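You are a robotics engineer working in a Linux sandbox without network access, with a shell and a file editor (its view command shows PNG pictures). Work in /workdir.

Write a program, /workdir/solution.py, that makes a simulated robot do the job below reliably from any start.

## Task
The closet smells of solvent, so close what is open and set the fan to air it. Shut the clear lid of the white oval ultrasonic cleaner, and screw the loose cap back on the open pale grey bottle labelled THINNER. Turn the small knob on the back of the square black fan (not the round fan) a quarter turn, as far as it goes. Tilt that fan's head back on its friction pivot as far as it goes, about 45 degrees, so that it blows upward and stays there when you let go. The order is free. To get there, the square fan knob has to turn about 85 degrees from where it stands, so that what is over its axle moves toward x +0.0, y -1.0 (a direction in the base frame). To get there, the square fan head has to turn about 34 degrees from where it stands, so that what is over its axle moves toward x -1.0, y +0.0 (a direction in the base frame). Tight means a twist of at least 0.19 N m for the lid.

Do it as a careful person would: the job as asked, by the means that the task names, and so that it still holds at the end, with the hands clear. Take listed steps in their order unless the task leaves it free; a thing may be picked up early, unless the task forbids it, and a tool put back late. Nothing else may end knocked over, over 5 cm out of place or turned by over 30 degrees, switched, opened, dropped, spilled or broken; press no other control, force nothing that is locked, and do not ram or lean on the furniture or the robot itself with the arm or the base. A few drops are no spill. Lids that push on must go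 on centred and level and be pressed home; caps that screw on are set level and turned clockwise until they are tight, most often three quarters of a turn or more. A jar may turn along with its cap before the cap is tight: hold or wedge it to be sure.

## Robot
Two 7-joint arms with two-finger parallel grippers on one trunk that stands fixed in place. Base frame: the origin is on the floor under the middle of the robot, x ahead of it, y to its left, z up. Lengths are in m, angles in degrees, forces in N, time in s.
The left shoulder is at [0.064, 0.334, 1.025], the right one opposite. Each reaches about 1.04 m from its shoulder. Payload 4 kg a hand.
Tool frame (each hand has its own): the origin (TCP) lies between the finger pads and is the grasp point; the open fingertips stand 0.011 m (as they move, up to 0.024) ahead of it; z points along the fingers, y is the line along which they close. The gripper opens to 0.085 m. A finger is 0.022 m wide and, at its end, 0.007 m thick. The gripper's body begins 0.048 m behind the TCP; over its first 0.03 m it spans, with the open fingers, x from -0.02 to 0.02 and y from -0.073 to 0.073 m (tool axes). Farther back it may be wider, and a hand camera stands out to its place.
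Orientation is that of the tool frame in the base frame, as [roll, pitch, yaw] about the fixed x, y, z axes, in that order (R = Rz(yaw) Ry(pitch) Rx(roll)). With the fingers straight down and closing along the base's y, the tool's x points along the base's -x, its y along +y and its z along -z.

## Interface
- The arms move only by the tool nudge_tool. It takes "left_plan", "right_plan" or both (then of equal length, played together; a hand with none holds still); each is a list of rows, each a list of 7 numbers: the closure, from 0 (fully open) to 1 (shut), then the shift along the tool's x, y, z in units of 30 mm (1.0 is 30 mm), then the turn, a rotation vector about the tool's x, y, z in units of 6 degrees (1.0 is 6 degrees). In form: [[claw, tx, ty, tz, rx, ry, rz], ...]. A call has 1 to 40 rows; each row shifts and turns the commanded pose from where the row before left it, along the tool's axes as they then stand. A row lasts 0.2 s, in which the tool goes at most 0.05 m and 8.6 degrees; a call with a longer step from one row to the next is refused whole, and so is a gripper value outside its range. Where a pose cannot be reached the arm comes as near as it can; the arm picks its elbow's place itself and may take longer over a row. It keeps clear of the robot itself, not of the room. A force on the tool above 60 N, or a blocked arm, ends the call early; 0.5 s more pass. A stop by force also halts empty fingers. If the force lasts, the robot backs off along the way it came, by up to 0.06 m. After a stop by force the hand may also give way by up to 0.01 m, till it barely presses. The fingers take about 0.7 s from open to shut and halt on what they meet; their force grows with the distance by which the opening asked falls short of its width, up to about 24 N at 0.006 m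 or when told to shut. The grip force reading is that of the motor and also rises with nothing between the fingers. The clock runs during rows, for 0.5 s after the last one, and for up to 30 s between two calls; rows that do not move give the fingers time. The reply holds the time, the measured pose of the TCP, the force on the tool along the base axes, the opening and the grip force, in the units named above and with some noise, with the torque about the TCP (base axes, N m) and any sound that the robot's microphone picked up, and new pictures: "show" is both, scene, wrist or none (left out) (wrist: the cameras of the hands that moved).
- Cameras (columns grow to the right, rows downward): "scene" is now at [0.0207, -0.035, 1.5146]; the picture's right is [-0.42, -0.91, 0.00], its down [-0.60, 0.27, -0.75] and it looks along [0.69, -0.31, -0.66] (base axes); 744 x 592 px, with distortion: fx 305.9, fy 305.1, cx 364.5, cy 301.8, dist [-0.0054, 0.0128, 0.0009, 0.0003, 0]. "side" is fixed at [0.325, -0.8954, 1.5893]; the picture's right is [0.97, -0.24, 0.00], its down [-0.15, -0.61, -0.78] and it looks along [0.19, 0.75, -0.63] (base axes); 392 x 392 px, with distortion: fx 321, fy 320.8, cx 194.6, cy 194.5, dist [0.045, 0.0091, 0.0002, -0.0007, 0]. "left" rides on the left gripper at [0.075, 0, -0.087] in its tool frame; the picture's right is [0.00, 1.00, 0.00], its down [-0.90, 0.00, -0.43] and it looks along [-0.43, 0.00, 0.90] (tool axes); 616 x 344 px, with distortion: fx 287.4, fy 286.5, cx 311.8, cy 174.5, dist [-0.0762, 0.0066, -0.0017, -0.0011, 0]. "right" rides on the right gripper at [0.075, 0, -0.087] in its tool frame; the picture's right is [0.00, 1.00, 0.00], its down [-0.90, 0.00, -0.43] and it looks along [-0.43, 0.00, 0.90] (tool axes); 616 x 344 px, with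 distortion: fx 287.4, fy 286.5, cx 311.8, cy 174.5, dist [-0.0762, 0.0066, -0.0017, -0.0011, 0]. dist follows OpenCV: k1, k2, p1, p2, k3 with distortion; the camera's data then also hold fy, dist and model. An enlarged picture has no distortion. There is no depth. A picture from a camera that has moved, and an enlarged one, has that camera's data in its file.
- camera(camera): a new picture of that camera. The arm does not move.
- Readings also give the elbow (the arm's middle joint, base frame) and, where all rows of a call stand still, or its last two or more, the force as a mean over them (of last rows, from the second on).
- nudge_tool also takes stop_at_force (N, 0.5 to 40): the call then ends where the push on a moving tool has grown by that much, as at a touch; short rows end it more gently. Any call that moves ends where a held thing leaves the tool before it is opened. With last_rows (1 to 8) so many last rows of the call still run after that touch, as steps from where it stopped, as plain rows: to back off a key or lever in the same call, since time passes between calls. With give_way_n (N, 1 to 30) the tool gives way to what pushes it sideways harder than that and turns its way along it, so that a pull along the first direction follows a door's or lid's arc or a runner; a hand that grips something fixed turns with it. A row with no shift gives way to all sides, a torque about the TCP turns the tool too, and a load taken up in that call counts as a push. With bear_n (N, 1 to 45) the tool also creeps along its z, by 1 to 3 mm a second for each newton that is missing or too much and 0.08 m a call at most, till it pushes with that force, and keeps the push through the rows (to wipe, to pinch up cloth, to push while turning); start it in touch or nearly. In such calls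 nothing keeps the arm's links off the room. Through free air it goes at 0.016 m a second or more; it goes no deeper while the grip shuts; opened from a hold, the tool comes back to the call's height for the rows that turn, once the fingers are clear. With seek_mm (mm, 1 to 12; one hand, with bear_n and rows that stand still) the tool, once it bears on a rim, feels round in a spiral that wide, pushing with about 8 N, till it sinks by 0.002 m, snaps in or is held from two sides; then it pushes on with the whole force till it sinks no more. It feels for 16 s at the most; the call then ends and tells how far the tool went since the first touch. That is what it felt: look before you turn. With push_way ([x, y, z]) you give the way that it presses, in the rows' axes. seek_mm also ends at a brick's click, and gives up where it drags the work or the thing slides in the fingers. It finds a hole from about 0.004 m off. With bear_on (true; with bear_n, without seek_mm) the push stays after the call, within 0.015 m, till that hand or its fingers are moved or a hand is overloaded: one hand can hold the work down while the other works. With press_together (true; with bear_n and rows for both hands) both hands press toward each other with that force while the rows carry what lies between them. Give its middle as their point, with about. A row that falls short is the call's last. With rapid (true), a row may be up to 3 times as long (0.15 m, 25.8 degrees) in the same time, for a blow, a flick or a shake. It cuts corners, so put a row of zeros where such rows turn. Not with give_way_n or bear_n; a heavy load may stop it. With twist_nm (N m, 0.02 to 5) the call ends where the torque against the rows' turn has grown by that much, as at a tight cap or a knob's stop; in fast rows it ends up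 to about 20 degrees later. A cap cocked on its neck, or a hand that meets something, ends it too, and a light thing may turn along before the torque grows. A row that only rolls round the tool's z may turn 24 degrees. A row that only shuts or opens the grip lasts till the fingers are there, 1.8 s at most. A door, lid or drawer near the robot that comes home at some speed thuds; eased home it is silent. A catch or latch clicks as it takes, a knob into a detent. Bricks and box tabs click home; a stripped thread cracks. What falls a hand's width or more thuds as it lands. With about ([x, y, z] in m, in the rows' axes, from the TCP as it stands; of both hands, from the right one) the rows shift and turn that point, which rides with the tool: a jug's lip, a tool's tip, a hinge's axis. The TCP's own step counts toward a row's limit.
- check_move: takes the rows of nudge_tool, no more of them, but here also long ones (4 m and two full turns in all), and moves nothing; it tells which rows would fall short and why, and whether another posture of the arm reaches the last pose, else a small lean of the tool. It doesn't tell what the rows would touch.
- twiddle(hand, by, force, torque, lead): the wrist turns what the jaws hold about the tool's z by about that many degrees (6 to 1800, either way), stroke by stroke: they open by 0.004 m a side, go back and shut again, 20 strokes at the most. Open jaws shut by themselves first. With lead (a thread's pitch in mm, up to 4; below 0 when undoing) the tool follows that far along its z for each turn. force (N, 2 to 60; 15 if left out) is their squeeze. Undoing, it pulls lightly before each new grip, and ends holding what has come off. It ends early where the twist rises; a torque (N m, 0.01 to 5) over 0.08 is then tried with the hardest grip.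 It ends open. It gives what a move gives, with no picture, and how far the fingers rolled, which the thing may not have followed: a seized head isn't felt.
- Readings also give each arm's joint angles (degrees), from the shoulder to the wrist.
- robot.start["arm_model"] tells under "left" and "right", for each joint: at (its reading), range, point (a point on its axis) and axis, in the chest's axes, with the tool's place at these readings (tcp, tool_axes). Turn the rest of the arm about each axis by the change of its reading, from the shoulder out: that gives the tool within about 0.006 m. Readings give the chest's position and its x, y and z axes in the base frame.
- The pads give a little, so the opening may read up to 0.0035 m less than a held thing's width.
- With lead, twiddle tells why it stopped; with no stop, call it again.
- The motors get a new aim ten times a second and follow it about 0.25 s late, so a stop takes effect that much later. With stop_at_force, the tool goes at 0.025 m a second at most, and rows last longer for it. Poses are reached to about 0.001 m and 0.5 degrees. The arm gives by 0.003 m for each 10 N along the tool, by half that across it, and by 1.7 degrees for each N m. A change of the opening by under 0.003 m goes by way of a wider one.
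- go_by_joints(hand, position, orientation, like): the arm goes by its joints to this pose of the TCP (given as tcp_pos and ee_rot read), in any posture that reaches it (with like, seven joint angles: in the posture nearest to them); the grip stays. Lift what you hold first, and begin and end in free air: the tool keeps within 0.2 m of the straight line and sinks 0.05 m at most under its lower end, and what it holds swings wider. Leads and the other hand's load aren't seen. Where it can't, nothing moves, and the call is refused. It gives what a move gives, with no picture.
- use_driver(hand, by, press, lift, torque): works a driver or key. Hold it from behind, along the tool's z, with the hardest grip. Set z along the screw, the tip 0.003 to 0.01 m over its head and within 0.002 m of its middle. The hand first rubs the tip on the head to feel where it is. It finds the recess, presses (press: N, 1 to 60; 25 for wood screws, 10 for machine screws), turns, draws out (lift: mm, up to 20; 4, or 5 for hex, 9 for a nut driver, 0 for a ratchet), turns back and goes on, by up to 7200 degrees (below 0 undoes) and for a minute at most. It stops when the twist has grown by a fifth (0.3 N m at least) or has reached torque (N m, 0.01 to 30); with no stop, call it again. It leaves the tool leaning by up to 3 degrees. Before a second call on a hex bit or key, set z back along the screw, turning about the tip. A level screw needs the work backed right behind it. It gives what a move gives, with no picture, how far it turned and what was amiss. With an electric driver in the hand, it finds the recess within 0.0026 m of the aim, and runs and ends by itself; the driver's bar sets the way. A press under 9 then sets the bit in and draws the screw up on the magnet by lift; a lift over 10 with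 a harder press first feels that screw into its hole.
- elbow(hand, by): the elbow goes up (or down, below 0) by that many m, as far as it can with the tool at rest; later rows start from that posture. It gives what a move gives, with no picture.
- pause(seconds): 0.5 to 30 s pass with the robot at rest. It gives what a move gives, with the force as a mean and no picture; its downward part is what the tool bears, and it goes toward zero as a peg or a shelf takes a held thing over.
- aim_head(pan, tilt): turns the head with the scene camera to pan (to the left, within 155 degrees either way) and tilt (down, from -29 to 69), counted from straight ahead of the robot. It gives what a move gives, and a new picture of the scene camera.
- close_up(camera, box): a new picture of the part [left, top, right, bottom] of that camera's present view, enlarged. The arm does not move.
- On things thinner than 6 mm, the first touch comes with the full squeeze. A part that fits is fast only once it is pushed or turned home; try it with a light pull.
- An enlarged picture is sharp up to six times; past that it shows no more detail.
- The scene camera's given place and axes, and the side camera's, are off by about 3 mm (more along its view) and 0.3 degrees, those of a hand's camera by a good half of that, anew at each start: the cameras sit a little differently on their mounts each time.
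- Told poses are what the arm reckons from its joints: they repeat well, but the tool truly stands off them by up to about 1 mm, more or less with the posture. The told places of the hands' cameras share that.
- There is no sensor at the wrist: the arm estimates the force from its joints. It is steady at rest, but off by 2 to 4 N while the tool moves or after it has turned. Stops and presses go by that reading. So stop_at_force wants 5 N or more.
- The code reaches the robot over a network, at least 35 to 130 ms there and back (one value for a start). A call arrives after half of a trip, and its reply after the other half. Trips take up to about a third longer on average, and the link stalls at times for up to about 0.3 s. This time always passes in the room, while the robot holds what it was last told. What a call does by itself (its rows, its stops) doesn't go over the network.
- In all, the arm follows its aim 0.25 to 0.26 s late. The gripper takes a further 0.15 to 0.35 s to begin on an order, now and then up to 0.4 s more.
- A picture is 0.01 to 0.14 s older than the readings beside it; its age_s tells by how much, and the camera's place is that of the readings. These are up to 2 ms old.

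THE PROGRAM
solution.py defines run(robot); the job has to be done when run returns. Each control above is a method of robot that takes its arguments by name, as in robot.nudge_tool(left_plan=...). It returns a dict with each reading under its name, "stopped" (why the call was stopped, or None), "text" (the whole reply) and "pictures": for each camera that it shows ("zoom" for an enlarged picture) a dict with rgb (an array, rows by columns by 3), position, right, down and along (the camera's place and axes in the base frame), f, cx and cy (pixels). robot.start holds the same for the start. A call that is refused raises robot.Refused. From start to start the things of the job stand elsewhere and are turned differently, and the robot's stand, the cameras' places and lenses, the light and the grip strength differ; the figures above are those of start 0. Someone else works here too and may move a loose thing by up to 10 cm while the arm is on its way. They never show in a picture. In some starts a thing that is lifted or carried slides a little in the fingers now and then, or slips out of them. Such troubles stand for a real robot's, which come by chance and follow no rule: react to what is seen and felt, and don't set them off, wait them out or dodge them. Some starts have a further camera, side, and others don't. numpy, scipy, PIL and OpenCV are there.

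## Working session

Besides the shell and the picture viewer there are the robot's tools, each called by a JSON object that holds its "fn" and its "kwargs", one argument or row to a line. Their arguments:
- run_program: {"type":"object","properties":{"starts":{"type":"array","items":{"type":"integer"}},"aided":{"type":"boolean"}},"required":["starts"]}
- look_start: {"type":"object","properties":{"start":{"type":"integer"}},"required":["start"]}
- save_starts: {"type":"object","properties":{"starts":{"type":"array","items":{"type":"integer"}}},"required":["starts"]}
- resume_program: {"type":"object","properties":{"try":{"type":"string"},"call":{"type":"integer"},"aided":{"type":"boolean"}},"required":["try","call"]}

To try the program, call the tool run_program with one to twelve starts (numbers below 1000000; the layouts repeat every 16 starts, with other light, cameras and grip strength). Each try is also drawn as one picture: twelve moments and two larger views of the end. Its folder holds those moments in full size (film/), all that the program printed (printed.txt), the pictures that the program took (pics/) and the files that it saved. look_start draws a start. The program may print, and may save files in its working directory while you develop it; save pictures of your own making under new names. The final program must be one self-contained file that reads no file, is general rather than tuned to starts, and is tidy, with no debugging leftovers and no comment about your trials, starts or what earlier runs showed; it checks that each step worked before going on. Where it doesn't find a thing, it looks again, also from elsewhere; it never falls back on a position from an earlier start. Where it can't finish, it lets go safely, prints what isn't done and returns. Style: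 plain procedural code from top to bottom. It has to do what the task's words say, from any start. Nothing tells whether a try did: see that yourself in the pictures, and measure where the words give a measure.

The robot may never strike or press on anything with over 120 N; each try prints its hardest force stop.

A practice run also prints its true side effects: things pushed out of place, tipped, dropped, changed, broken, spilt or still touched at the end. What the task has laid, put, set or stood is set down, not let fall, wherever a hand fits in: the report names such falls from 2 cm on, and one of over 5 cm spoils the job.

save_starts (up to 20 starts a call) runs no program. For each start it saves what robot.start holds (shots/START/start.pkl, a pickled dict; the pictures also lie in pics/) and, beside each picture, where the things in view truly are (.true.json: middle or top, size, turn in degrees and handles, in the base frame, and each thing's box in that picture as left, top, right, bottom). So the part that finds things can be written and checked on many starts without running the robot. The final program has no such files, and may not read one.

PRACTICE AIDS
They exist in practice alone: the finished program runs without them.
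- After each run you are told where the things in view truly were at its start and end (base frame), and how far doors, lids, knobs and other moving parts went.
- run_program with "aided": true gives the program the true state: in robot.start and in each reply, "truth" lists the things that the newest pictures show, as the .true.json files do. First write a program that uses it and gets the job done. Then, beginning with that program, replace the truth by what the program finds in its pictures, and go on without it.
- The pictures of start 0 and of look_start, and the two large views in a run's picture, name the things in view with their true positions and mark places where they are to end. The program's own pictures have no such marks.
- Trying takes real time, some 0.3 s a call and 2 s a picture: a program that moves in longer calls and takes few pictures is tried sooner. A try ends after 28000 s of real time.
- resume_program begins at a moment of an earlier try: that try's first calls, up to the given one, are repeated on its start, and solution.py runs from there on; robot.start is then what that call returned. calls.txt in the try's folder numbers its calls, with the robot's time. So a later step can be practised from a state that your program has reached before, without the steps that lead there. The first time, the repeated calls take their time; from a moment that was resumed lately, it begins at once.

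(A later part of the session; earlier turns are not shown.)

```bash
cd /workdir/dev; cat src/d_cap.py src/z_hook.py tl.py
```

```text
# ---------------------------------------------------------------- the bottle

def clearance(pose, mouth):
    """The least distance of the half-open left hand from the bottle."""
    sections = [(-0.011, 0.011, 0.035, 0.02), (-0.02, 0.02, 0.058, -0.04),
                (-0.06, 0.09, 0.045, -0.08), (-0.06, 0.09, 0.045, -0.13)]
    points = np.array([[x, y, z] for low, high, half, z in sections
                       for x in np.linspace(low, high, 6) for y in np.linspace(-half, half, 5)])
    points = points @ pose[1].T + pose[0] - mouth
    radius = np.interp(points[:, 2], [-0.06, -0.03], [0.028, 0.016])
    return np.min(np.hypot(points[:, 0], points[:, 1]) - radius)


def cap_grasp(cap, mouth):
    """A grip from above that leans toward the robot, or away from the bottle if that is near."""
    def grasp(azimuth):
        return backed((cap[:3] + 0.005 * Z, pointing(azimuth, 115)), 0.012)

    return grasp(max(range(90, 271, 10), key=lambda azimuth:
                     min(clearance(grasp(azimuth), mouth), 0.015) - 1e-5 * abs(azimuth - 180)))


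def pick_cap(robot, cap, mouth):
    """Takes the cap in the left hand and returns its pose in that hand's tool frame."""
    set_grip(robot, "left", 0.055)
    grasp = cap_grasp(cap, mouth)
    travel(robot, "left", backed(grasp, 0.06, 0.17))
    move(robot, "left", [backed(grasp, 0.06)])
    cap = inspect(robot, "left", "cap", cap[:3], 0.04)
    grasp = cap_grasp(cap, mouth)
    move(robot, "left", [backed(grasp, 0.04), grasp], step=0.008, stop_at_force=12)
    if not 0.027 < set_grip(robot, "left", 0) < 0.035:
        raise RuntimeError("the fingers did not close on the cap")
    position, axes = state["cap taken at"] = tool_pose("left")
    move(robot, "left", [backed(grasp, 0.01), backed(grasp, 0.01, 0.22)], step=0.03)
    return (cap[:3] - position) @ axes, cap_axes(cap)[:, 2] @ axes


def carrying(held, place):
    """The left hand's pose that holds the cap level at this place."""
    offset, cap_up = held
    axes = pointing(180, 115)
    axes = Rotation.align_vectors([Z], [axes @ cap_up])[0].as_matrix() @ axes
    return place - axes @ offset, axes


def measure_over_neck(robot, held, mouth):
    """The held cap and the mouth under it, seen from two sides by both hands' cameras."""
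    position, axes = tool_pose("left")
    middle = position + axes @ held[0]
    tip = Rotation.align_vectors([axes @ held[1]], [Z])[0].as_rotvec(degrees=True)
    pad = np.array([[x, y, z] for x in (-0.0125, 0.0125) for y in (0.0145, 0.024)
                    for z in (-0.03, 0.0245)])
    pads = placed([pad, pad * [1, -1, 1]], axes, position)
    pics, mouths = [], []
    for hand in ("left", "right"):
        pic = look(robot, hand, (middle + mouth) / 2, 0.05)
        pic["hidden"] = [project(pic, p)[hull_of(project(pic, p))] for p in pads]
        score, seen = search(pic, neck_model, [(mouth[2],)], [0.005, 0.005, 0.0005])
        if score < 0.35 or np.linalg.norm(seen - mouth) > 0.015:
            return None
        pics.append(pic)
        mouths.append(seen)
    pics[1]["position"] = pics[1]["position"] + mouths[0] - mouths[1]
    fits = [refine(pics, cap_model, np.r_[middle + axes @ slide, tip[:2]], [0.005] * 3 + [10] * 2,
                   (16, 12, 9, 7, 5, 3, 2, 2))
            for slide in 0.005 * np.array([0 * X, X, -X, Z, -Z])]
    score, cap = max(((np.mean([quality(pic, cap_model, p) for pic in pics]), p) for p in fits),
                     key=lambda match: match[0])
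    if score < 0.35:
        raise RuntimeError("the cap is not to be seen in the hand")
    return ((cap[:3] - position) @ axes, cap_axes(cap)[:, 2] @ axes), mouths[0]


def beside_bottle(mouth):
    return mouth - 0.13 * heading(85) + 0.035 * Z, pointing(85, 15)


def refind_bottle(robot, mouth):
    for camera in ("right", "left", "scene"):
        seen = sight(robot, camera, "bottle", mouth - 0.08 * Z, 0.24, least=0.4)
        if seen is not None:
            return seen
    raise RuntimeError("the bottle is no longer to be seen")


def seat_cap(robot, held, mouth):
    """Lowers the held cap, level and centred, onto the neck, and returns where the mouth is."""
    travel(robot, "right", backed(beside_bottle(mouth), 0.03, 0.08))
    move(robot, "right", [beside_bottle(mouth)])
    mouth = refind_bottle(robot, mouth)
    travel(robot, "left", carrying(held, mouth + 0.05 * Z))
    for _ in range(10):
        measured = measure_over_neck(robot, held, mouth)
        if measured is None:
            move(robot, "left", [carrying(held, mouth + 0.06 * Z)])
            mouth = refind_bottle(robot, mouth)
            move(robot, "right", [beside_bottle(mouth)])
            move(robot, "left", [carrying(held, mouth + 0.05 * Z)])
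            continue
        held, mouth = measured
        ready = carrying(held, mouth + 0.025 * Z)
        if not is_at("left", ready):
            move(robot, "left", [ready], step=0.008)
            continue
        try_move(robot, "left", [backed(ready, 0, -0.008), backed(ready, 0, -0.034)],
                 step=0.002, stop_at_force=7)
        if tool_pose("left")[0][2] < ready[0][2] - 0.023:
            set_grip(robot, "left", 0.05)
            del state["cap taken at"]
            return mouth
        move(robot, "left", [ready], step=0.005)
    raise RuntimeError("the cap did not go onto the neck")


def bottle_grasp(mouth):
    """A grip on the bottle's body, as far round to the robot's side as the right arm can fold."""
    shoulder = np.add(state["chest position"], state["arm_model"]["right"]["point"][1])
    for azimuth in range(55, 100, 3):
        grasp = backed((mouth - 0.113 * Z, pointing(azimuth, 15)), 0.003)
        if np.linalg.norm(backed(grasp, WRIST + 0.05)[0] - shoulder) > 0.31:
            break
    return grasp


def at_cap(mouth, azimuth, lean=10):
    return backed((mouth - 0.001 * Z, pointing(azimuth, 90 + lean)), 0.012)


def hold_bottle(robot, mouth):
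    set_grip(robot, "right", 0.078)
    move(robot, "right", [backed(bottle_grasp(mouth), 0.075, 0.05)])
    grasp = bottle_grasp(refind_bottle(robot, mouth))
    move(robot, "right", [backed(grasp, 0.05), grasp], step=0.012)
    if not 0.05 < set_grip(robot, "right", 0) < 0.06:
        raise RuntimeError("the fingers did not close on the bottle")


def tighten_cap(robot, mouth):
    pic = look(robot, "left", mouth, 0.04)
    score, cap = search(pic, cap_model, [(mouth[2] - 0.0045, 0, 0)], [0.005, 0.005, 0.0002, 1, 1])
    if score < 0.4:
        raise RuntimeError("the cap is not to be seen on the neck")
    mouth = cap[:3] + 0.0045 * Z
    for stroke in range(3):
        set_grip(robot, "left", 0.042)
        move(robot, "left", [at_cap(mouth, 200), at_cap(mouth, 228)], step=0.01)
        set_grip(robot, "left", 0)
        try_move(robot, "left", [at_cap(mouth, a) for a in np.linspace(228, 168, 9)[1:]], bear_n=4,
                 push_way=(-Z @ at_cap(mouth, 0)[1]).tolist())
    for stroke in range(5):
        set_grip(robot, "left", 0.042)
        move(robot, "left", [at_cap(mouth - 0.002 * Z, 200, 0)], step=0.01)
        act(robot, "twiddle", hand="left", by=45, torque=0.26, lead=4)
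        look(robot, "left", mouth, 0.04)
    for i in range(30):
        act(robot, "pause", seconds=0.5)
    move(robot, "left", [backed(at_cap(mouth, 180), 0, 0.04)], step=0.015)


def cap_bottle(robot):
    mouth = locate(robot, "bottle", np.array([0.5, 0.05]))
    held = pick_cap(robot, locate(robot, "cap", mouth), mouth)
    mouth = seat_cap(robot, held, mouth)
    move(robot, "left", [backed(at_cap(mouth, 180), 0, 0.035)], step=0.01)
    hold_bottle(robot, mouth)
    tighten_cap(robot, mouth)
    let_go(robot)


# ---------------------------------------------------------------- the job

def let_go(robot):
    """Sets the cap down if it is carried, opens both hands, backs them out and parks them."""
    taken_at = state.pop("cap taken at", None)
    if taken_at and state["left_gripper_width"] > 0.015:
        try_move(robot, "left", [backed(tool_pose("left"), 0, 0.03), backed(taken_at, 0, 0.23),
                                 backed(taken_at, 0, 0.02)])
        try_move(robot, "left", [taken_at], stop_at_force=7)
    for hand in ("left", "right"):
        if tool_pose(hand)[0][2] < 1.1:
            set_grip(robot, hand, min(state[hand + "_gripper_width"] + 0.022, OPEN))
            clear = backed(tool_pose(hand), 0.06)
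            try_move(robot, hand, [clear], step=0.015)
            try_move(robot, hand, [backed(clear, 0, max(1.08 - clear[0][2], 0))])
        park(robot, hand)


def run(robot):
    state.clear()
    state.update(robot.start, **{"left claw": 0.0, "right claw": 0.0})
    for camera in ("scene", "left", "right"):
        note_camera(camera)
    for job, step in (("shutting the cleaner's lid", shut_cleaner),
                      ("turning the fan's knob", turn_knob),
                      ("tilting the fan's head", tilt_fan),
                      ("screwing the cap on the bottle", cap_bottle)):
        for _ in range(3):
            try:
                let_go(robot)
                step(robot)
                break
            except (RuntimeError, robot.Refused) as trouble:
                print(f"Trouble in {job}: {trouble}.")
        else:
            print(f"Not done: {job}.")
    let_go(robot)


# ======== dev hook (never part of the final program)
import time as _time
np.set_printoptions(precision=4, suppress=True, linewidth=200)
_LOG = []
_print = print
def _w(*a):
    _LOG.append(' '.join(str(x) for x in a))
    open('log.txt', 'w').write('\n'.join(_LOG) + '\n')
def print(*a):
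    _print(*a); _w('PRINT', *a)
_KEYS = ('time_s', 'left_', 'right_', 'chest', 'head pan', 'right joints allow', 'left joints allow')
_NAMES = ('lid', 'thinner bottle', 'square fan', 'square fan head', 'square fan knob', 'ultrasonic cleaner lid')
_LAST = {}
_N = [0]
def _truth(r):
    for t in r.get('truth') or []:
        if t['name'] in _NAMES:
            v = {k: t[k] for k in ('centre', 'now', 'yaw', 'tilt') if k in t}
            if _LAST.get(t['name']) != v: _w('      TRUE', t['name'], *v.values())
            _LAST[t['name']] = v
def act(robot, control, **k):
    _N[0] += 1
    try:
        r = getattr(robot, control)(**k)
    except robot.Refused as e:
        _w(_N[0], control, 'REFUSED', e); raise
    state.update(r)
    h = k.get('hand') or ('right' if 'right_plan' in k else 'left')
    extra = [l for l in r['text'].split('\n') if not l.startswith(_KEYS)]
    if control in ('close_up', 'camera', 'aim_head'):
        _w(_N[0], control, k.get('camera', ''))
    else:
        o = 'right' if h == 'left' else 'left'
        _w(_N[0], control[:5], h[0], len(k.get(h + '_plan', [])), 't', r['time_s'], 'p', r[h + '_tcp_pos'], 'r', r[h + '_ee_rot'], 'F', r[h + '_contact_force'], 'Mz', r[h + '_torque'][2], r[o + '_torque'][2],
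           'w', r[h + '_gripper_width'], r[h + '_gripper_force'], 'q', [int(v) for v in r[h + '_joint angles']], *extra)
    _truth(r)
def _wrap(name, show):
    f = globals()[name]
    def g(*a, **k):
        if show is None: _w('==', name)
        v = f(*a, **k)
        if show: _w('   ->', name, *show(a, v))
        return v
    globals()[name] = g
_wrap('search', lambda a, v: (a[1].__name__, round(v[0], 2), v[1]))
_wrap('knob_angle', lambda a, v: (round(v, 1),))
_wrap('measure_over_neck', lambda a, v: (v and (v[0][0], v[0][1], tool_pose('left')[0] + tool_pose('left')[1] @ v[0][0] - v[1]),))
for _n in ('shut_cleaner', 'turn_knob', 'tilt_fan', 'cap_bottle', 'pick_cap', 'seat_cap', 'hold_bottle', 'tighten_cap', 'let_go'): _wrap(_n, None)
_run = run
def run(robot):
    _truth(robot.start)
    _run(robot)
import json,glob,time,sys
from PIL import Image
exec(''.join(open(f).read() for f in sorted(glob.glob('/workdir/dev/src/[a-y]_*.py'))))
np.set_printoptions(precision=4,suppress=True,linewidth=200)
R='/workdir/runs/'
def load(f):
    j=json.load(open(f.replace('.png','.json')));p={k:(np.array(v) if isinstance(v,list) else v) for k,v in j.items()}
    p['rgb']=np.array(Image.open(f).convert('RGB'));p['name']=f;p['edges']={};p['hidden']=[]
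    if 'dist' in p:
        K=np.array([[p['f'],0,p['cx']],[0,p['fy'],p['cy']],[0,0,1]]);K2=K.copy();K2[1,1]=p['f']
        p['rgb']=cv2.undistort(p['rgb'],K,p['dist'],None,K2)
    return p
def draw(pic,shape,crop=True,size=480,gamma=0.7,text=''):
    px,n=outline(pic,shape);px=px[::2];s=edge_support(pic,px,n[::2],1.2);px=np.c_[px.real,px.imag];im=(255*(pic['rgb']/255)**gamma).astype(np.uint8)
    lo=px.min(0)-20;hi=px.max(0)+20
    if not crop: lo=np.zeros(2);hi=np.array(im.shape[1::-1])
    k=size/(hi-lo).max();c=(lo+hi)/2
    M=np.array([[k,0,size/2-k*c[0]],[0,k,size/2-k*c[1]]]);im=cv2.warpAffine(im,M,(size,size),flags=cv2.INTER_CUBIC)
    for q,v in zip(px*k+M[:,2],s): cv2.circle(im,(int(q[0]*16),int(q[1]*16)),16,(0,255,0) if v>0.2 else (255,0,0),-1,cv2.LINE_AA,4)
    cv2.putText(im,text,(3,14),0,0.5,(255,255,0),1)
    return im
def sheet(ims,cols,f='/workdir/dev/a.png'):
    ims=list(ims)
    while len(ims)%cols: ims.append(ims[0]*0)
    Image.fromarray(np.vstack([np.hstack(ims[i:i+cols]) for i in range(0,len(ims),cols)])).save(f)
```

```bash
cd /workdir/runs; ls; awk '/== cap_bottle/,0' 012_start8/log.txt | cut -c1-330 | grep -v "pause" 
```

```text
002_start1
004_start1
005_start10
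006_start0
007_start0
008_start0
009_start0
010_start0
011_start2
011_start33
011_start7
011_start8
012_start14
012_start26
012_start33
012_start8
== cap_bottle
65 aim_head 
66 close_up scene
   -> search bottle_model 0.79 [0.461  0.0407 0.9886]
67 close_up scene
   -> search bottle_model 0.82 [0.4607 0.0406 0.9889]
68 close_up scene
   -> search cap_model 0.81 [ 0.3963  0.058   0.811  -0.0567 -0.0704]
69 close_up scene
   -> search cap_model 0.83 [ 0.3961  0.0578  0.8109 -0.1785 -0.3478]
== pick_cap
70 nudge l 1 t 170.3 p [0.4, 0.32, 1.1497] r [-180.0, 0.2, -135.1] F [-2.5, 2.4, -0.4] Mz -0.03 0.57 w 0.0551 0.1 q [6, 3, 5, 84, 0, 92, 133]
71 go_by l 0 t 173.3 p [0.3655, 0.0571, 1.0508] r [179.9, 25.0, 179.9] F [-2.1, 1.8, 1.6] Mz -0.23 0.64 w 0.0551 0.0 q [55, 4, -2, 106, 25, 57, 111]
72 nudge l 5 t 174.9 p [0.3662, 0.0581, 0.8806] r [180.0, 25.0, -179.9] F [-1.1, 2.1, 0.2] Mz -0.1 0.58 w 0.0551 0.0 q [61, 20, 5, 125, 44, 27, 85]
73 close_up left
   -> search cap_model 0.87 [ 0.3992  0.0608  0.8125  0.0567 -0.2508]
74 nudge l 9 t 178.1 p [0.3938, 0.0613, 0.829] r [-179.9, 24.9, -179.9] F [-0.3, -1.2, 0.4] Mz 0.08 0.64 w 0.0551 0.1 q [62, 28, 13, 126, 54, 16, 76]
75 nudge l 1 t 179.9 p [0.3937, 0.0607, 0.8293] r [-179.8, 25.0, -179.9] F [-0.6, -0.7, 0.2] Mz 0.04 0.69 w 0.0309 24.0 q [62, 28, 13, 126, 54, 16, 76]
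      TRUE lid [0.4, 0.061, 0.811] -90.0 0
76 nudge l 9 t 182.3 p [0.39, 0.0608, 1.0568] r [179.8, 25.0, 179.9] F [1.5, -1.5, -2.8] Mz -0.04 0.6 w 0.0309 23.6 q [47, 5, -6, 104, 24, 57, 115]
      TRUE lid [0.397, 0.061, 1.039] -90.0 1
== seat_cap
77 go_by r 0 t 192.4 p [0.4464, -0.1181, 1.1112] r [-179.8, -75.3, 84.8] F [-1.3, 0.4, -6.9] Mz 0.11 0.13 w 0.0853 0.0 q [-14, 21, -1, 114, 106, -84, -43]
78 nudge r 3 t 193.5 p [0.45, -0.089, 1.0242] r [179.4, -75.0, 85.6] F [-1.0, 0.5, -6.7] Mz 0.28 0.05 w 0.0853 0.1 q [-11, 31, -3, 120, 101, -76, -28]
79 close_up right
   -> search bottle_model 0.64 [0.4641 0.0422 0.9891]
80 go_by l 0 t 195.0 p [0.4585, 0.0426, 1.0557] r [-179.7, 24.5, -179.9] F [0.4, -0.9, 0.7] Mz -0.09 -0.16 w 0.0303 23.6 q [42, 13, -4, 94, 22, 56, 122]
      TRUE lid [0.464, 0.043, 1.038] -98.0 0
81 close_up left
   -> search neck_model 0.88 [0.4642 0.0429 0.9895]
82 close_up right
   -> search neck_model 0.79 [0.4645 0.0414 0.9889]
   -> measure_over_neck (array([0.002 , 0.0014, 0.0162]), array([-0.4122, -0.0062, -0.9111]), array([-0.0008,  0.0009,  0.0506]))
83 nudge l 4 t 196.8 p [0.4598, 0.0414, 1.0298] r [-179.7, 24.6, -179.9] F [1.4, -2.4, -0.7] Mz 0.24 -0.08 w 0.0303 23.6 q [42, 14, -4, 98, 23, 52, 120]
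      TRUE lid [0.466, 0.042, 1.012] -98.0 0
84 close_up left
   -> search neck_model 0.66 [0.4638 0.0429 0.99  ]
85 close_up right
      TRUE lid [0.466, 0.042, 1.013] -98.0 0
   -> search neck_model 0.82 [0.4646 0.0406 0.9894]
   -> measure_over_neck (array([0.0022, 0.0013, 0.0158]), array([-0.4132, -0.005 , -0.9106]), array([ 0.0007, -0.0002,  0.0245]))
86 nudge l 18 t 201.8 p [0.4582, 0.0409, 1.0012] r [-179.7, 24.6, -179.9] F [-0.8, 1.0, 0.5] Mz -0.06 0.12 w 0.0303 24.1 q [45, 16, -2, 101, 24, 47, 118] stopped in row 18 (left hand): the force on the tool changed by as much as was asked; the commanded pose now lies on the row's line, as far along as the tool got
      TRUE thinner bottle [0.464, 0.041, 0.894] 6.0 0
      TRUE lid [0.464, 0.041, 0.984] -98.0 0
87 nudge l 1 t 203.1 p [0.4591, 0.041, 1.0009] r [-179.7, 24.6, -179.9] F [-1.3, 1.1, -0.1] Mz -0.08 0.09 w 0.0496 0.1 q [45, 16, -1, 101, 24, 47, 118]
      TRUE lid [0.464, 0.041, 0.983] -98.0 0
88 nudge l 4 t 204.5 p [0.4613, 0.0431, 1.0364] r [180.0, 9.8, -179.8] F [-1.6, 0.9, 0.8] Mz -0.11 0.21 w 0.0496 0.1 q [35, 20, -5, 83, 9, 68, 136]
== hold_bottle
89 nudge r 1 t 206.0 p [0.4498, -0.0889, 1.0244] r [179.4, -74.8, 85.5] F [-1.0, 0.1, -6.4] Mz 0.31 -0.07 w 0.0785 0.1 q [-11, 31, -3, 120, 101, -76, -28]
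90 nudge r 3 t 207.1 p [0.4412, -0.0291, 0.9472] r [-179.1, -75.0, 72.4] F [-1.3, 1.4, -6.4] Mz 0.19 -0.03 w 0.0785 0.1 q [-3, 41, -8, 135, 71, -68, -1]
91 close_up right
   -> search bottle_model 0.62 [0.4629 0.0404 0.9892]
92 nudge r 11 t 210.2 p [0.4625, 0.0376, 0.8765] r [179.2, -75.1, 76.4] F [-1.9, -0.9, -7.8] Mz 0.08 -0.02 w 0.0785 0.1 q [5, 55, -10, 126, 62, -67, 5]
93 nudge r 1 t 212.0 p [0.4623, 0.0375, 0.8766] r [178.8, -75.1, 76.7] F [-2.7, -0.9, -7.4] Mz 0.0 0.0 w 0.0547 23.1 q [5, 55, -10, 126, 62, -67, 5]
      TRUE thinner bottle [0.464, 0.041, 0.894] 5.0 0
      TRUE lid [0.464, 0.041, 0.984] -98.0 0
== tighten_cap
94 close_up left
   -> search cap_model 0.95 [ 0.4631  0.0422  0.9857  0.1802 -0.379 ]
95 nudge l 1 t 213.4 p [0.4616, 0.0433, 1.0359] r [180.0, 9.8, -179.7] F [-1.2, 0.0, 0.5] Mz -0.02 0.05 w 0.0415 0.1 q [35, 20, -5, 83, 9, 68, 136]
96 nudge l 8 t 215.6 p [0.4613, 0.0402, 1.0006] r [-179.9, 10.0, -132.3] F [-4.9, 1.0, 0.4] Mz -0.06 0.21 w 0.0415 0.0 q [44, 27, 4, 80, 8, 72, 88]
97 nudge l 1 t 216.9 p [0.4621, 0.0404, 1.001] r [-179.8, 10.0, -132.2] F [-3.0, 0.4, 1.6] Mz -0.08 0.52 w 0.0309 23.7 q [44, 26, 4, 80, 8, 72, 89]
      TRUE thinner bottle [0.463, 0.042, 0.894] 5.0 0
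      TRUE lid [0.463, 0.042, 0.984] -98.0 0
98 nudge l 8 t 219.2 p [0.4613, 0.0418, 1.0003] r [180.0, 10.2, 167.9] F [2.2, -2.0, 3.4] Mz -0.07 0.1 w 0.0309 23.1 q [29, 21, -12, 89, 10, 60, 146]
      TRUE lid [0.463, 0.042, 0.983] -158.0 0
99 nudge l 1 t 221.2 p [0.4614, 0.0417, 1.0002] r [180.0, 10.3, 167.9] F [-3.0, 0.2, 0.0] Mz -0.09 0.04 w 0.0415 0.1 q [29, 21, -12, 89, 10, 60, 146]
      TRUE thinner bottle [0.465, 0.041, 0.894] 5.0 0
      TRUE lid [0.465, 0.041, 0.983] -158.0 0
100 nudge l 9 t 223.5 p [0.4603, 0.0411, 1.0] r [179.5, 9.8, -132.0] F [-3.9, 0.7, -0.5] Mz -0.02 0.19 w 0.0415 0.0 q [42, 27, 1, 79, 9, 73, 87]
101 nudge l 1 t 224.7 p [0.4612, 0.0411, 1.0005] r [179.9, 9.8, -132.0] F [-2.7, -2.3, 0.7] Mz -0.05 0.12 w 0.0299 23.2 q [42, 27, 1, 80, 9, 72, 87]
      TRUE thinner bottle [0.463, 0.042, 0.894] 5.0 1
      TRUE lid [0.463, 0.043, 0.983] -158.0 1
102 nudge l 8 t 226.8 p [0.4613, 0.0429, 0.9999] r [179.9, 10.0, 168.2] F [-1.1, -1.7, 5.0] Mz -0.01 0.27 w 0.0299 23.9 q [27, 22, -15, 89, 12, 60, 145]
      TRUE thinner bottle [0.464, 0.042, 0.894] 5.0 0
      TRUE lid [0.464, 0.043, 0.982] 142.0 1
103 nudge l 1 t 228.4 p [0.4613, 0.0427, 0.9998] r [179.8, 10.1, 168.2] F [-1.7, 0.6, 1.2] Mz -0.08 0.17 w 0.0425 0.2 q [27, 22, -15, 89, 12, 60, 145]
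      TRUE thinner bottle [0.465, 0.041, 0.894] 5.0 0
      TRUE lid [0.465, 0.041, 0.982] 142.0 0
104 nudge l 8 t 230.6 p [0.4613, 0.0412, 1.0] r [179.7, 9.8, -132.1] F [-2.7, 1.0, 1.4] Mz -0.07 0.08 w 0.0425 0.0 q [40, 27, -1, 80, 11, 73, 86]
105 nudge l 1 t 231.9 p [0.4616, 0.041, 0.9996] r [-179.9, 9.8, -132.0] F [-1.3, -0.3, 1.8] Mz -0.2 0.14 w 0.0309 23.6 q [40, 27, -1, 80, 11, 72, 86]
      TRUE thinner bottle [0.463, 0.042, 0.894] 5.0 1
      TRUE lid [0.463, 0.043, 0.982] 142.0 1
106 nudge l 8 t 234.1 p [0.4615, 0.0422, 0.9989] r [179.8, 10.0, 167.5] F [0.2, -1.2, 3.8] Mz -0.08 0.09 w 0.0309 23.5 q [25, 22, -18, 89, 13, 61, 144]
      TRUE thinner bottle [0.464, 0.042, 0.894] 5.0 0
      TRUE lid [0.464, 0.042, 0.982] 82.0 0
107 nudge l 1 t 235.6 p [0.4617, 0.0422, 0.9989] r [179.8, 10.1, 167.5] F [-3.2, 0.2, 1.4] Mz -0.03 0.19 w 0.0422 0.0 q [25, 22, -18, 89, 13, 61, 144]
      TRUE thinner bottle [0.465, 0.041, 0.894] 5.0 0
      TRUE lid [0.465, 0.041, 0.982] 82.0 0
108 nudge l 5 t 237.2 p [0.4619, 0.0429, 0.9969] r [179.7, -0.3, -159.7] F [-1.9, -0.4, 1.0] Mz 0.02 -0.05 w 0.0415 0.1 q [27, 28, -12, 78, 6, 73, 119]
      TRUE thinner bottle [0.464, 0.041, 0.894] 5.0 0
      TRUE lid [0.464, 0.042, 0.982] 82.0 0
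109 twidd l 0 t 243.2 p [0.4627, 0.0415, 0.9979] r [-179.5, -0.7, 155.2] F [-0.1, 0.9, 1.2] Mz -0.08 0.12 w 0.0459 0.0 q [17, 31, -29, 77, 14, 75, 157] fingers rolled: 45.0 strokes: 1
      TRUE lid [0.464, 0.042, 0.981] 37.0 0
110 close_up left
111 nudge l 1 t 244.6 p [0.4627, 0.0414, 0.998] r [-179.4, -0.6, 155.1] F [-0.6, 0.7, 1.1] Mz -0.08 0.11 w 0.0415 0.0 q [17, 31, -29, 77, 14, 75, 157]
112 nudge l 6 t 246.3 p [0.463, 0.042, 0.9996] r [-180.0, 0.5, -159.8] F [-2.6, -0.3, 2.3] Mz 0.07 0.06 w 0.0422 0.1 q [23, 28, -19, 78, 10, 73, 116]
113 twidd l 0 t 259.6 p [0.4637, 0.0419, 0.9984] r [179.7, 0.4, -169.7] F [-4.0, 0.8, 1.1] Mz 0.02 -0.03 w 0.0459 0.0 q [21, 29, -23, 78, 12, 74, 124] fingers rolled: 28.0 strokes: 2 stopped: the twist at the wrist rose to the torque asked for
      TRUE square fan head [0.472, -0.57, 0.896] 44.9
      TRUE lid [0.464, 0.042, 0.981] -2.0 0
114 close_up left
115 nudge l 1 t 260.9 p [0.4637, 0.0419, 0.9984] r [179.7, 0.4, -169.7] F [-3.8, 0.7, 1.0] Mz 0.04 -0.04 w 0.0422 0.1 q [21, 29, -23, 78, 12, 74, 124]
116 nudge l 2 t 261.9 p [0.4632, 0.0417, 0.9989] r [-179.9, -0.2, -160.0] F [-1.8, -0.3, 1.6] Mz 0.09 0.01 w 0.0422 0.1 q [22, 29, -21, 78, 10, 74, 116]
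117 twidd l 0 t 273.6 p [0.4633, 0.0416, 0.999] r [-179.8, -0.3, -162.7] F [-2.2, -0.6, 1.2] Mz -0.05 -0.2 w 0.0456 0.1 q [21, 29, -22, 78, 10, 74, 118] fingers rolled: 2.0 strokes: 2 stopped: the twist at the wrist rose to the torque asked for
      TRUE thinner bottle [0.464, 0.041, 0.894] 4.0 1
      TRUE lid [0.464, 0.042, 0.981] -8.0 1
118 close_up left
119 nudge l 1 t 275.0 p [0.4633, 0.0416, 0.999] r [-179.8, -0.3, -162.7] F [-1.9, -0.7, 1.3] Mz -0.06 -0.21 w 0.0425 0.1 q [21, 29, -22, 78, 10, 74, 118]
120 nudge l 1 t 275.7 p [0.4633, 0.0416, 0.9988] r [-179.8, 0.2, -159.8] F [-2.7, -0.6, 1.1] Mz -0.02 -0.11 w 0.0425 0.0 q [22, 29, -21, 78, 10, 73, 115]
121 twidd l 0 t 287.5 p [0.4634, 0.0419, 0.9993] r [-179.7, 0.3, -162.2] F [-1.2, -1.0, 1.6] Mz -0.06 -0.03 w 0.0456 0.1 q [21, 29, -22, 78, 11, 73, 117] fingers rolled: 2.0 strokes: 2 stopped: the twist at the wrist rose to the torque asked for
      TRUE thinner bottle [0.464, 0.041, 0.894] 1.0 1
      TRUE lid [0.464, 0.042, 0.981] -11.0 1
122 close_up left
123 nudge l 1 t 289.1 p [0.4634, 0.0419, 0.9993] r [-179.7, 0.3, -162.2] F [-0.7, -0.9, 2.0] Mz -0.03 -0.04 w 0.0425 0.1 q [21, 29, -22, 78, 11, 73, 117]
124 nudge l 1 t 289.8 p [0.4635, 0.0421, 0.9994] r [-179.7, -0.2, -160.3] F [-1.5, 0.3, 0.6] Mz -0.03 0.13 w 0.0425 0.0 q [21, 29, -21, 78, 10, 74, 116]
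125 twidd l 0 t 301.6 p [0.4631, 0.0422, 0.9997] r [-179.8, 0.0, -162.8] F [-1.8, 1.0, -1.1] Mz -0.04 -0.01 w 0.0462 0.0 q [21, 29, -22, 78, 11, 74, 118] fingers rolled: 1.0 strokes: 2 stopped: the twist at the wrist rose to the torque asked for
      TRUE lid [0.464, 0.042, 0.981] -12.0 1
126 close_up left
157 nudge l 3 t 334.6 p [0.461, 0.0415, 1.0412] r [-180.0, 10.2, 179.6] F [-3.2, -0.2, -0.9] Mz -0.1 -0.13 w 0.0425 0.1 q [21, 22, -26, 82, 18, 70, 129]
== let_go
158 nudge l 1 t 335.9 p [0.4611, 0.0415, 1.0412] r [-180.0, 10.2, 179.6] F [-2.5, -0.2, -0.2] Mz -0.07 -0.12 w 0.0643 0.1 q [21, 22, -26, 82, 18, 70, 129]
159 nudge l 4 t 337.3 p [0.4499, 0.0423, 1.0998] r [-180.0, 10.2, 179.6] F [-1.5, 1.6, 0.1] Mz -0.11 -0.13 w 0.0643 0.0 q [22, 19, -27, 75, 16, 80, 131]
160 nudge l 1 t 338.0 p [0.4514, 0.0413, 1.1005] r [-180.0, 10.2, 179.6] F [-0.5, -0.1, 0.5] Mz -0.04 0.0 w 0.0643 0.0 q [22, 20, -27, 75, 16, 80, 130]
161 go_by l 0 t 340.1 p [0.3996, 0.3202, 1.1504] r [-180.0, 0.0, -135.0] F [-2.9, 2.3, -0.1] Mz 0.13 -0.02 w 0.0643 0.0 q [-1, 3, -3, 83, 0, 92, 133]
162 nudge r 1 t 341.3 p [0.4629, 0.0374, 0.877] r [179.2, -75.1, 76.6] F [-2.3, 0.7, -6.5] Mz -0.12 0.12 w 0.0765 0.0 q [5, 55, -10, 126, 62, -67, 4]
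      TRUE thinner bottle [0.464, 0.04, 0.894] 1.0 0
      TRUE lid [0.464, 0.04, 0.981] -12.0 0
163 nudge r 5 t 342.9 p [0.4486, -0.019, 0.8924] r [179.2, -75.0, 76.5] F [-1.7, 0.3, -6.4] Mz 0.03 0.12 w 0.0765 0.0 q [-2, 52, -8, 130, 71, -69, 4]
164 nudge r 5 t 344.4 p [0.4485, -0.0185, 1.0813] r [179.3, -74.9, 76.4] F [-1.5, 0.2, -8.3] Mz 0.16 0.09 w 0.0765 0.0 q [-5, 20, -11, 126, 84, -63, -34]
165 go_by r 0 t 353.5 p [0.4198, -0.5502, 1.1804] r [179.8, -0.2, 0.2] F [-1.6, 3.5, -4.4] Mz 0.51 0.02 w 0.0765 0.1 q [-32, 15, -1, 63, 0, 100, 31]
== let_go
```

```bash
cd /workdir/runs; for s in 14 26 33; do echo "#### $s"; awk '/== cap_bottle/,0' 012_start$s/log.txt | grep -E "twidd|TRUE|->|PRINT|stopped" | sed -E 's/ q \[[^]]*\]//; s/ r \[[^]]*\]//' | cut -c1-200; done; grep -h knob_angle 012_*/log.txt; ls 012_start8
```

```text
#### 14
   -> search bottle_model 0.86 [ 0.5182 -0.0075  0.9882]
   -> search bottle_model 0.89 [ 0.5182 -0.0077  0.9881]
   -> search cap_model 0.83 [ 0.4508  0.0615  0.811  -0.053   0.1004]
   -> search cap_model 0.76 [0.4506 0.0614 0.8109 0.179  0.0746]
   -> search cap_model 0.77 [ 0.452   0.0596  0.8114  0.1943 -0.0425]
      TRUE lid [0.45, 0.059, 0.811] -90.0 0
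      TRUE lid [0.444, 0.059, 1.039] -89.0 1
      TRUE lid [0.444, 0.059, 1.039] -90.0 1
      TRUE lid [0.444, 0.059, 1.039] -89.0 1
   -> search bottle_model 0.82 [ 0.5186 -0.0096  0.9884]
      TRUE lid [0.517, -0.01, 1.038] -90.0 0
   -> search neck_model 0.74 [ 0.5194 -0.01    0.9886]
   -> search neck_model 0.81 [ 0.519  -0.0103  0.9886]
   -> measure_over_neck (array([ 0.0038, -0.0005,  0.0159]), array([-0.4143, -0.001 , -0.9101]), array([-0.0014, -0.0009,  0.05  ]))
      TRUE lid [0.518, -0.009, 1.012] -90.0 0
   -> search neck_model 0.46 [ 0.5192 -0.01    0.989 ]
      TRUE lid [0.518, -0.009, 1.013] -90.0 0
   -> search neck_model 0.73 [ 0.5189 -0.0107  0.989 ]
   -> measure_over_neck (array([ 0.0034, -0.0004,  0.0157]), array([-0.4142, -0.0009, -0.9102]), array([0.0003, 0.0003, 0.0245]))
76 nudge l 18 t 183.7 p [0.5157, -0.0098, 1.0007] F [-0.8, -0.7, 0.7] Mz -0.09 -0.01 w 0.0308 40.6 stopped in row 18 (left hand): the force on the tool changed by as much as was asked; the commanded p
      TRUE thinner bottle [0.517, -0.009, 0.894] 135.0 1
      TRUE lid [0.518, -0.01, 0.984] -90.0 1
      TRUE thinner bottle [0.516, -0.008, 0.894] 135.0 0
      TRUE lid [0.516, -0.008, 0.983] -90.0 0
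   -> search bottle_model 0.63 [ 0.5167 -0.0092  0.9885]
      TRUE thinner bottle [0.515, -0.008, 0.894] 136.0 0
      TRUE lid [0.515, -0.008, 0.983] -89.0 0
   -> search cap_model 0.96 [ 0.5165 -0.009   0.9844  0.082  -0.3031]
      TRUE thinner bottle [0.516, -0.009, 0.894] 136.0 0
      TRUE lid [0.516, -0.009, 0.984] -90.0 0
      TRUE lid [0.516, -0.009, 0.983] -149.0 0
      TRUE thinner bottle [0.515, -0.008, 0.894] 136.0 0
      TRUE lid [0.515, -0.008, 0.983] -149.0 0
      TRUE thinner bottle [0.516, -0.009, 0.894] 136.0 0
      TRUE lid [0.516, -0.009, 0.983] -149.0 0
      TRUE lid [0.516, -0.009, 0.982] 151.0 0
      TRUE thinner bottle [0.515, -0.008, 0.894] 136.0 0
      TRUE lid [0.515, -0.008, 0.982] 151.0 0
      TRUE thinner bottle [0.516, -0.009, 0.894] 136.0 0
      TRUE lid [0.516, -0.009, 0.982] 151.0 0
      TRUE lid [0.516, -0.009, 0.982] 90.0 0
      TRUE thinner bottle [0.515, -0.008, 0.894] 136.0 0
      TRUE lid [0.515, -0.008, 0.982] 90.0 0
99 twidd l 0 t 223.9 p [0.5161, -0.009, 0.9975] F [1.1, 1.1, -1.4] Mz -0.17 0.32 w 0.0455 0.0 fingers rolled: 45.0 strokes: 1
      TRUE lid [0.515, -0.008, 0.981] 46.0 0
103 twidd l 0 t 241.2 p [0.5168, -0.0084, 0.9979] F [-0.3, 1.1, -0.8] Mz -0.36 0.25 w 0.0455 0.1 fingers rolled: 28.0 strokes: 2 stopped: the twist at the wrist rose to the torque asked for
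      TRUE lid [0.515, -0.008, 0.981] 7.0 0
107 twidd l 0 t 255.7 p [0.5166, -0.0081, 0.998] F [0.8, 1.8, 0.1] Mz -0.31 0.4 w 0.0455 0.0 fingers rolled: 1.0 strokes: 2 stopped: the twist at the wrist rose to the torque asked for
      TRUE thinner bottle [0.516, -0.008, 0.894] 136.0 0
      TRUE square fan head [0.523, -0.566, 0.896] 44.9
      TRUE lid [0.516, -0.008, 0.981] 2.0 0
111 twidd l 0 t 270.1 p [0.5163, -0.0091, 0.9984] F [-0.6, 1.4, -2.0] Mz -0.29 0.11 w 0.0455 0.0 fingers rolled: 1.0 strokes: 2 stopped: the twist at the wrist rose to the torque asked for
      TRUE thinner bottle [0.515, -0.008, 0.894] 136.0 0
      TRUE lid [0.515, -0.008, 0.981] 1.0 0
      TRUE lid [0.516, -0.008, 0.981] 1.0 0
115 twidd l 0 t 284.2 p [0.5162, -0.0082, 0.9982] F [-0.7, 1.3, -2.2] Mz -0.28 0.3 w 0.0455 0.0 fingers rolled: 1.0 strokes: 2 stopped: the twist at the wrist rose to the torque asked for
      TRUE thinner bottle [0.516, -0.008, 0.894] 137.0 0
      TRUE thinner bottle [0.515, -0.008, 0.894] 137.0 0
      TRUE thinner bottle [0.516, -0.008, 0.894] 137.0 0
      TRUE thinner bottle [0.515, -0.008, 0.894] 137.0 0
      TRUE lid [0.515, -0.008, 0.98] 1.0 0
#### 26
   -> search bottle_model 0.84 [0.5677 0.0782 0.9877]
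   -> search bottle_model 0.85 [0.5679 0.0781 0.9873]
   -> search cap_model 0.77 [0.5057 0.1174 0.811  0.0484 0.1228]
   -> search cap_model 0.84 [ 0.5054  0.1172  0.8109  0.1177 -0.0198]
   -> search cap_model 0.82 [ 0.4988  0.1117  0.8112 -0.0825  0.3831]
      TRUE lid [0.5, 0.112, 0.811] -90.0 0
      TRUE lid [0.495, 0.112, 1.04] -90.0 1
      TRUE lid [0.496, 0.112, 1.04] -90.0 1
      TRUE lid [0.495, 0.112, 1.04] -90.0 1
   -> search bottle_model 0.69 [0.5588 0.0742 0.9886]
      TRUE lid [0.559, 0.074, 1.039] -80.0 1
   -> search neck_model 0.92 [0.5609 0.0725 0.9885]
      TRUE lid [0.56, 0.074, 1.039] -80.0 1
   -> search neck_model 0.84 [0.5592 0.0737 0.9883]
   -> measure_over_neck (array([0.0018, 0.0019, 0.0151]), array([-0.4109, -0.0026, -0.9117]), array([-0.0025,  0.0035,  0.0512]))
      TRUE lid [0.562, 0.071, 1.013] -80.0 0
   -> search neck_model 0.65 [0.5607 0.0725 0.9887]
   -> search neck_model 0.9 [0.5592 0.0736 0.9884]
   -> measure_over_neck (array([0.002 , 0.0018, 0.0153]), array([-0.4111, -0.0021, -0.9116]), array([-0.0003, -0.0001,  0.0248]))
86 nudge l 18 t 211.6 p [0.5565, 0.0702, 0.9986] F [-0.9, 1.5, -0.7] Mz -0.1 -0.05 w 0.0304 32.8 stopped in row 18 (left hand): the force on the tool changed by as much as was asked; the commanded pos
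      TRUE thinner bottle [0.562, 0.07, 0.894] 86.0 0
      TRUE lid [0.562, 0.07, 0.984] -80.0 0
      TRUE lid [0.562, 0.07, 0.983] -80.0 0
   -> search bottle_model 0.34 [0.5546 0.0669 0.9877]
   -> search bottle_model 0.72 [0.5606 0.0719 0.9887]
      TRUE thinner bottle [0.561, 0.071, 0.894] 86.0 0
      TRUE lid [0.561, 0.071, 0.984] -79.0 0
   -> search cap_model 0.9 [ 0.5599  0.0732  0.9844 -0.2026 -0.0402]
      TRUE thinner bottle [0.561, 0.072, 0.894] 87.0 0
      TRUE lid [0.56, 0.072, 0.984] -79.0 0
      TRUE thinner bottle [0.561, 0.072, 0.894] 87.0 1
      TRUE lid [0.56, 0.073, 0.983] -139.0 0
      TRUE thinner bottle [0.562, 0.071, 0.894] 86.0 1
      TRUE lid [0.561, 0.072, 0.983] -139.0 1
      TRUE thinner bottle [0.561, 0.071, 0.894] 87.0 0
      TRUE lid [0.561, 0.072, 0.983] -139.0 0
      TRUE thinner bottle [0.56, 0.073, 0.894] 87.0 1
      TRUE lid [0.559, 0.074, 0.983] -139.0 1
      TRUE thinner bottle [0.56, 0.072, 0.894] 87.0 1
      TRUE lid [0.56, 0.073, 0.982] 162.0 1
      TRUE thinner bottle [0.562, 0.071, 0.894] 86.0 1
      TRUE lid [0.561, 0.071, 0.982] 162.0 1
      TRUE thinner bottle [0.561, 0.072, 0.894] 87.0 0
      TRUE lid [0.561, 0.072, 0.982] 162.0 0
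      TRUE thinner bottle [0.56, 0.073, 0.894] 87.0 1
      TRUE lid [0.559, 0.074, 0.982] 162.0 1
      TRUE lid [0.56, 0.074, 0.982] 102.0 1
      TRUE thinner bottle [0.562, 0.071, 0.894] 86.0 1
      TRUE lid [0.561, 0.072, 0.982] 102.0 1
      TRUE thinner bottle [0.561, 0.072, 0.894] 87.0 0
      TRUE lid [0.561, 0.072, 0.982] 102.0 0
110 twidd l 0 t 262.9 p [0.5604, 0.0715, 0.997] F [-1.8, 0.0, -0.8] Mz 0.11 0.46 w 0.0456 0.0 fingers rolled: 45.0 strokes: 2
      TRUE lid [0.561, 0.072, 0.981] 57.0 0
      TRUE square fan head [0.569, -0.519, 0.896] 44.9
114 twidd l 0 t 284.8 p [0.5607, 0.072, 0.9981] F [-0.3, 0.4, -1.1] Mz -0.23 0.16 w 0.0456 0.2 fingers rolled: 22.0 strokes: 2 stopped: the twist at the wrist rose to the torque asked for
      TRUE thinner bottle [0.561, 0.071, 0.894] 87.0 0
      TRUE lid [0.561, 0.072, 0.981] 17.0 0
118 twidd l 0 t 300.0 p [0.5597, 0.072, 0.9986] F [-2.1, 0.3, -0.6] Mz -0.01 0.14 w 0.0456 0.1 fingers rolled: 2.0 strokes: 2 stopped: the twist at the wrist rose to the torque asked for
      TRUE lid [0.561, 0.072, 0.981] 12.0 0
122 twidd l 0 t 314.7 p [0.56, 0.0719, 0.9987] F [-0.6, 0.3, -1.0] Mz -0.05 0.4 w 0.0456 0.0 fingers rolled: 2.0 strokes: 2 stopped: the twist at the wrist rose to the torque asked for
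126 twidd l 0 t 329.1 p [0.5606, 0.0718, 0.9985] F [-0.7, -0.2, -0.6] Mz 0.04 0.31 w 0.0456 0.2 fingers rolled: 2.0 strokes: 2 stopped: the twist at the wrist rose to the torque asked for
      TRUE thinner bottle [0.561, 0.072, 0.894] 87.0 0
      TRUE thinner bottle [0.562, 0.071, 0.894] 87.0 0
      TRUE lid [0.562, 0.071, 0.981] 12.0 0
#### 33
   -> search bottle_model 0.84 [0.5192 0.0766 0.9879]
   -> search bottle_model 0.85 [0.5194 0.0765 0.9875]
   -> search cap_model 0.77 [ 0.4474  0.1087  0.811   0.0946 -0.1008]
   -> search cap_model 0.86 [ 0.4472  0.1084  0.8108  0.3948 -1.5838]
      TRUE lid [0.45, 0.11, 0.811] -90.0 0
   -> search cap_model 0.78 [ 0.4519  0.111   0.8102 -0.1945  0.3711]
      TRUE lid [0.45, 0.111, 0.811] -90.0 0
      TRUE lid [0.446, 0.112, 1.039] -89.0 0
   -> search bottle_model 0.66 [0.5218 0.0792 0.9878]
      TRUE lid [0.52, 0.079, 1.039] -90.0 1
   -> search neck_model 0.96 [0.5238 0.0784 0.9873]
   -> search neck_model 0.79 [0.5219 0.0798 0.9872]
   -> measure_over_neck (array([0.0023, 0.0013, 0.0175]), array([-0.4217,  0.0023, -0.9068]), array([-0.0018,  0.0013,  0.0506]))
      TRUE lid [0.522, 0.078, 1.014] -90.0 1
      TRUE lid [0.522, 0.078, 1.013] -90.0 1
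   -> search neck_model 0.67 [0.5236 0.0787 0.9869]
   -> search neck_model 0.76 [0.522  0.0799 0.9871]
   -> measure_over_neck (array([0.0027, 0.0012, 0.0176]), array([-0.4203, -0.0019, -0.9074]), array([-0.0001,  0.0003,  0.0252]))
      TRUE thinner bottle [0.522, 0.077, 0.894] -102.0 0
      TRUE lid [0.522, 0.077, 0.984] -90.0 0
      TRUE lid [0.522, 0.077, 0.983] -90.0 0
   -> search bottle_model 0.55 [0.5221 0.0786 0.9883]
   -> search cap_model 0.94 [ 0.5231  0.0781  0.9823 -0.0913 -0.3173]
      TRUE lid [0.522, 0.077, 0.984] -90.0 0
      TRUE lid [0.522, 0.078, 0.983] -150.0 0
      TRUE lid [0.522, 0.077, 0.983] -150.0 0
      TRUE thinner bottle [0.522, 0.078, 0.894] -102.0 0
      TRUE lid [0.522, 0.078, 0.983] -150.0 0
      TRUE thinner bottle [0.521, 0.078, 0.894] -102.0 0
      TRUE lid [0.521, 0.078, 0.982] 149.0 0
      TRUE thinner bottle [0.522, 0.077, 0.894] -102.0 0
      TRUE lid [0.522, 0.077, 0.982] 149.0 0
      TRUE thinner bottle [0.521, 0.078, 0.894] -102.0 0
      TRUE lid [0.521, 0.078, 0.982] 149.0 0
      TRUE lid [0.521, 0.078, 0.982] 89.0 0
      TRUE thinner bottle [0.522, 0.077, 0.894] -102.0 0
      TRUE lid [0.522, 0.077, 0.982] 89.0 0
      TRUE thinner bottle [0.521, 0.078, 0.894] -102.0 0
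      TRUE lid [0.521, 0.078, 0.982] 89.0 0
100 twidd l 0 t 249.7 p [0.5233, 0.0775, 0.9931] F [-1.3, -1.7, -0.7] Mz -0.11 0.39 w 0.0455 0.0 fingers rolled: 45.0 strokes: 1
      TRUE thinner bottle [0.522, 0.077, 0.894] -102.0 0
      TRUE lid [0.522, 0.078, 0.981] 44.0 0
      TRUE thinner bottle [0.522, 0.078, 0.894] -102.0 0
      TRUE lid [0.521, 0.078, 0.981] 44.0 0
104 twidd l 0 t 266.7 p [0.523, 0.078, 0.9957] F [-2.0, 0.3, 0.6] Mz -0.08 0.45 w 0.0455 0.0 fingers rolled: 28.0 strokes: 2 stopped: the twist at the wrist rose to the torque asked for
      TRUE lid [0.522, 0.078, 0.981] 6.0 0
108 twidd l 0 t 281.4 p [0.5228, 0.0778, 0.9961] F [-2.2, 0.0, -1.6] Mz -0.19 0.3 w 0.0455 0.1 fingers rolled: 1.0 strokes: 2 stopped: the twist at the wrist rose to the torque asked for
      TRUE lid [0.522, 0.078, 0.981] 2.0 0
      TRUE square fan head [0.519, -0.518, 0.896] 44.9
112 twidd l 0 t 295.4 p [0.5232, 0.0779, 0.9956] F [-2.2, -1.8, -0.8] Mz -0.07 0.41 w 0.0455 0.1 fingers rolled: 1.0 strokes: 2 stopped: the twist at the wrist rose to the torque asked for
      TRUE thinner bottle [0.521, 0.078, 0.894] -104.0 0
      TRUE lid [0.521, 0.078, 0.981] -1.0 0
      TRUE thinner bottle [0.521, 0.077, 0.894] -104.0 0
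116 twidd l 0 t 309.6 p [0.5231, 0.0777, 0.9958] F [-2.3, -1.5, -1.2] Mz 0.02 0.55 w 0.0455 0.0 fingers rolled: 1.0 strokes: 2 stopped: the twist at the wrist rose to the torque asked for
      TRUE lid [0.521, 0.077, 0.981] -1.0 0
   -> knob_angle 2.8
   -> knob_angle 92.1
   -> knob_angle 0.5
   -> knob_angle 92.6
   -> knob_angle 0.2
   -> knob_angle 90.9
   -> knob_angle 1.9
   -> knob_angle 93.1
calls.txt
film
film.png
log.txt
pics
printed.txt
solution.py
```

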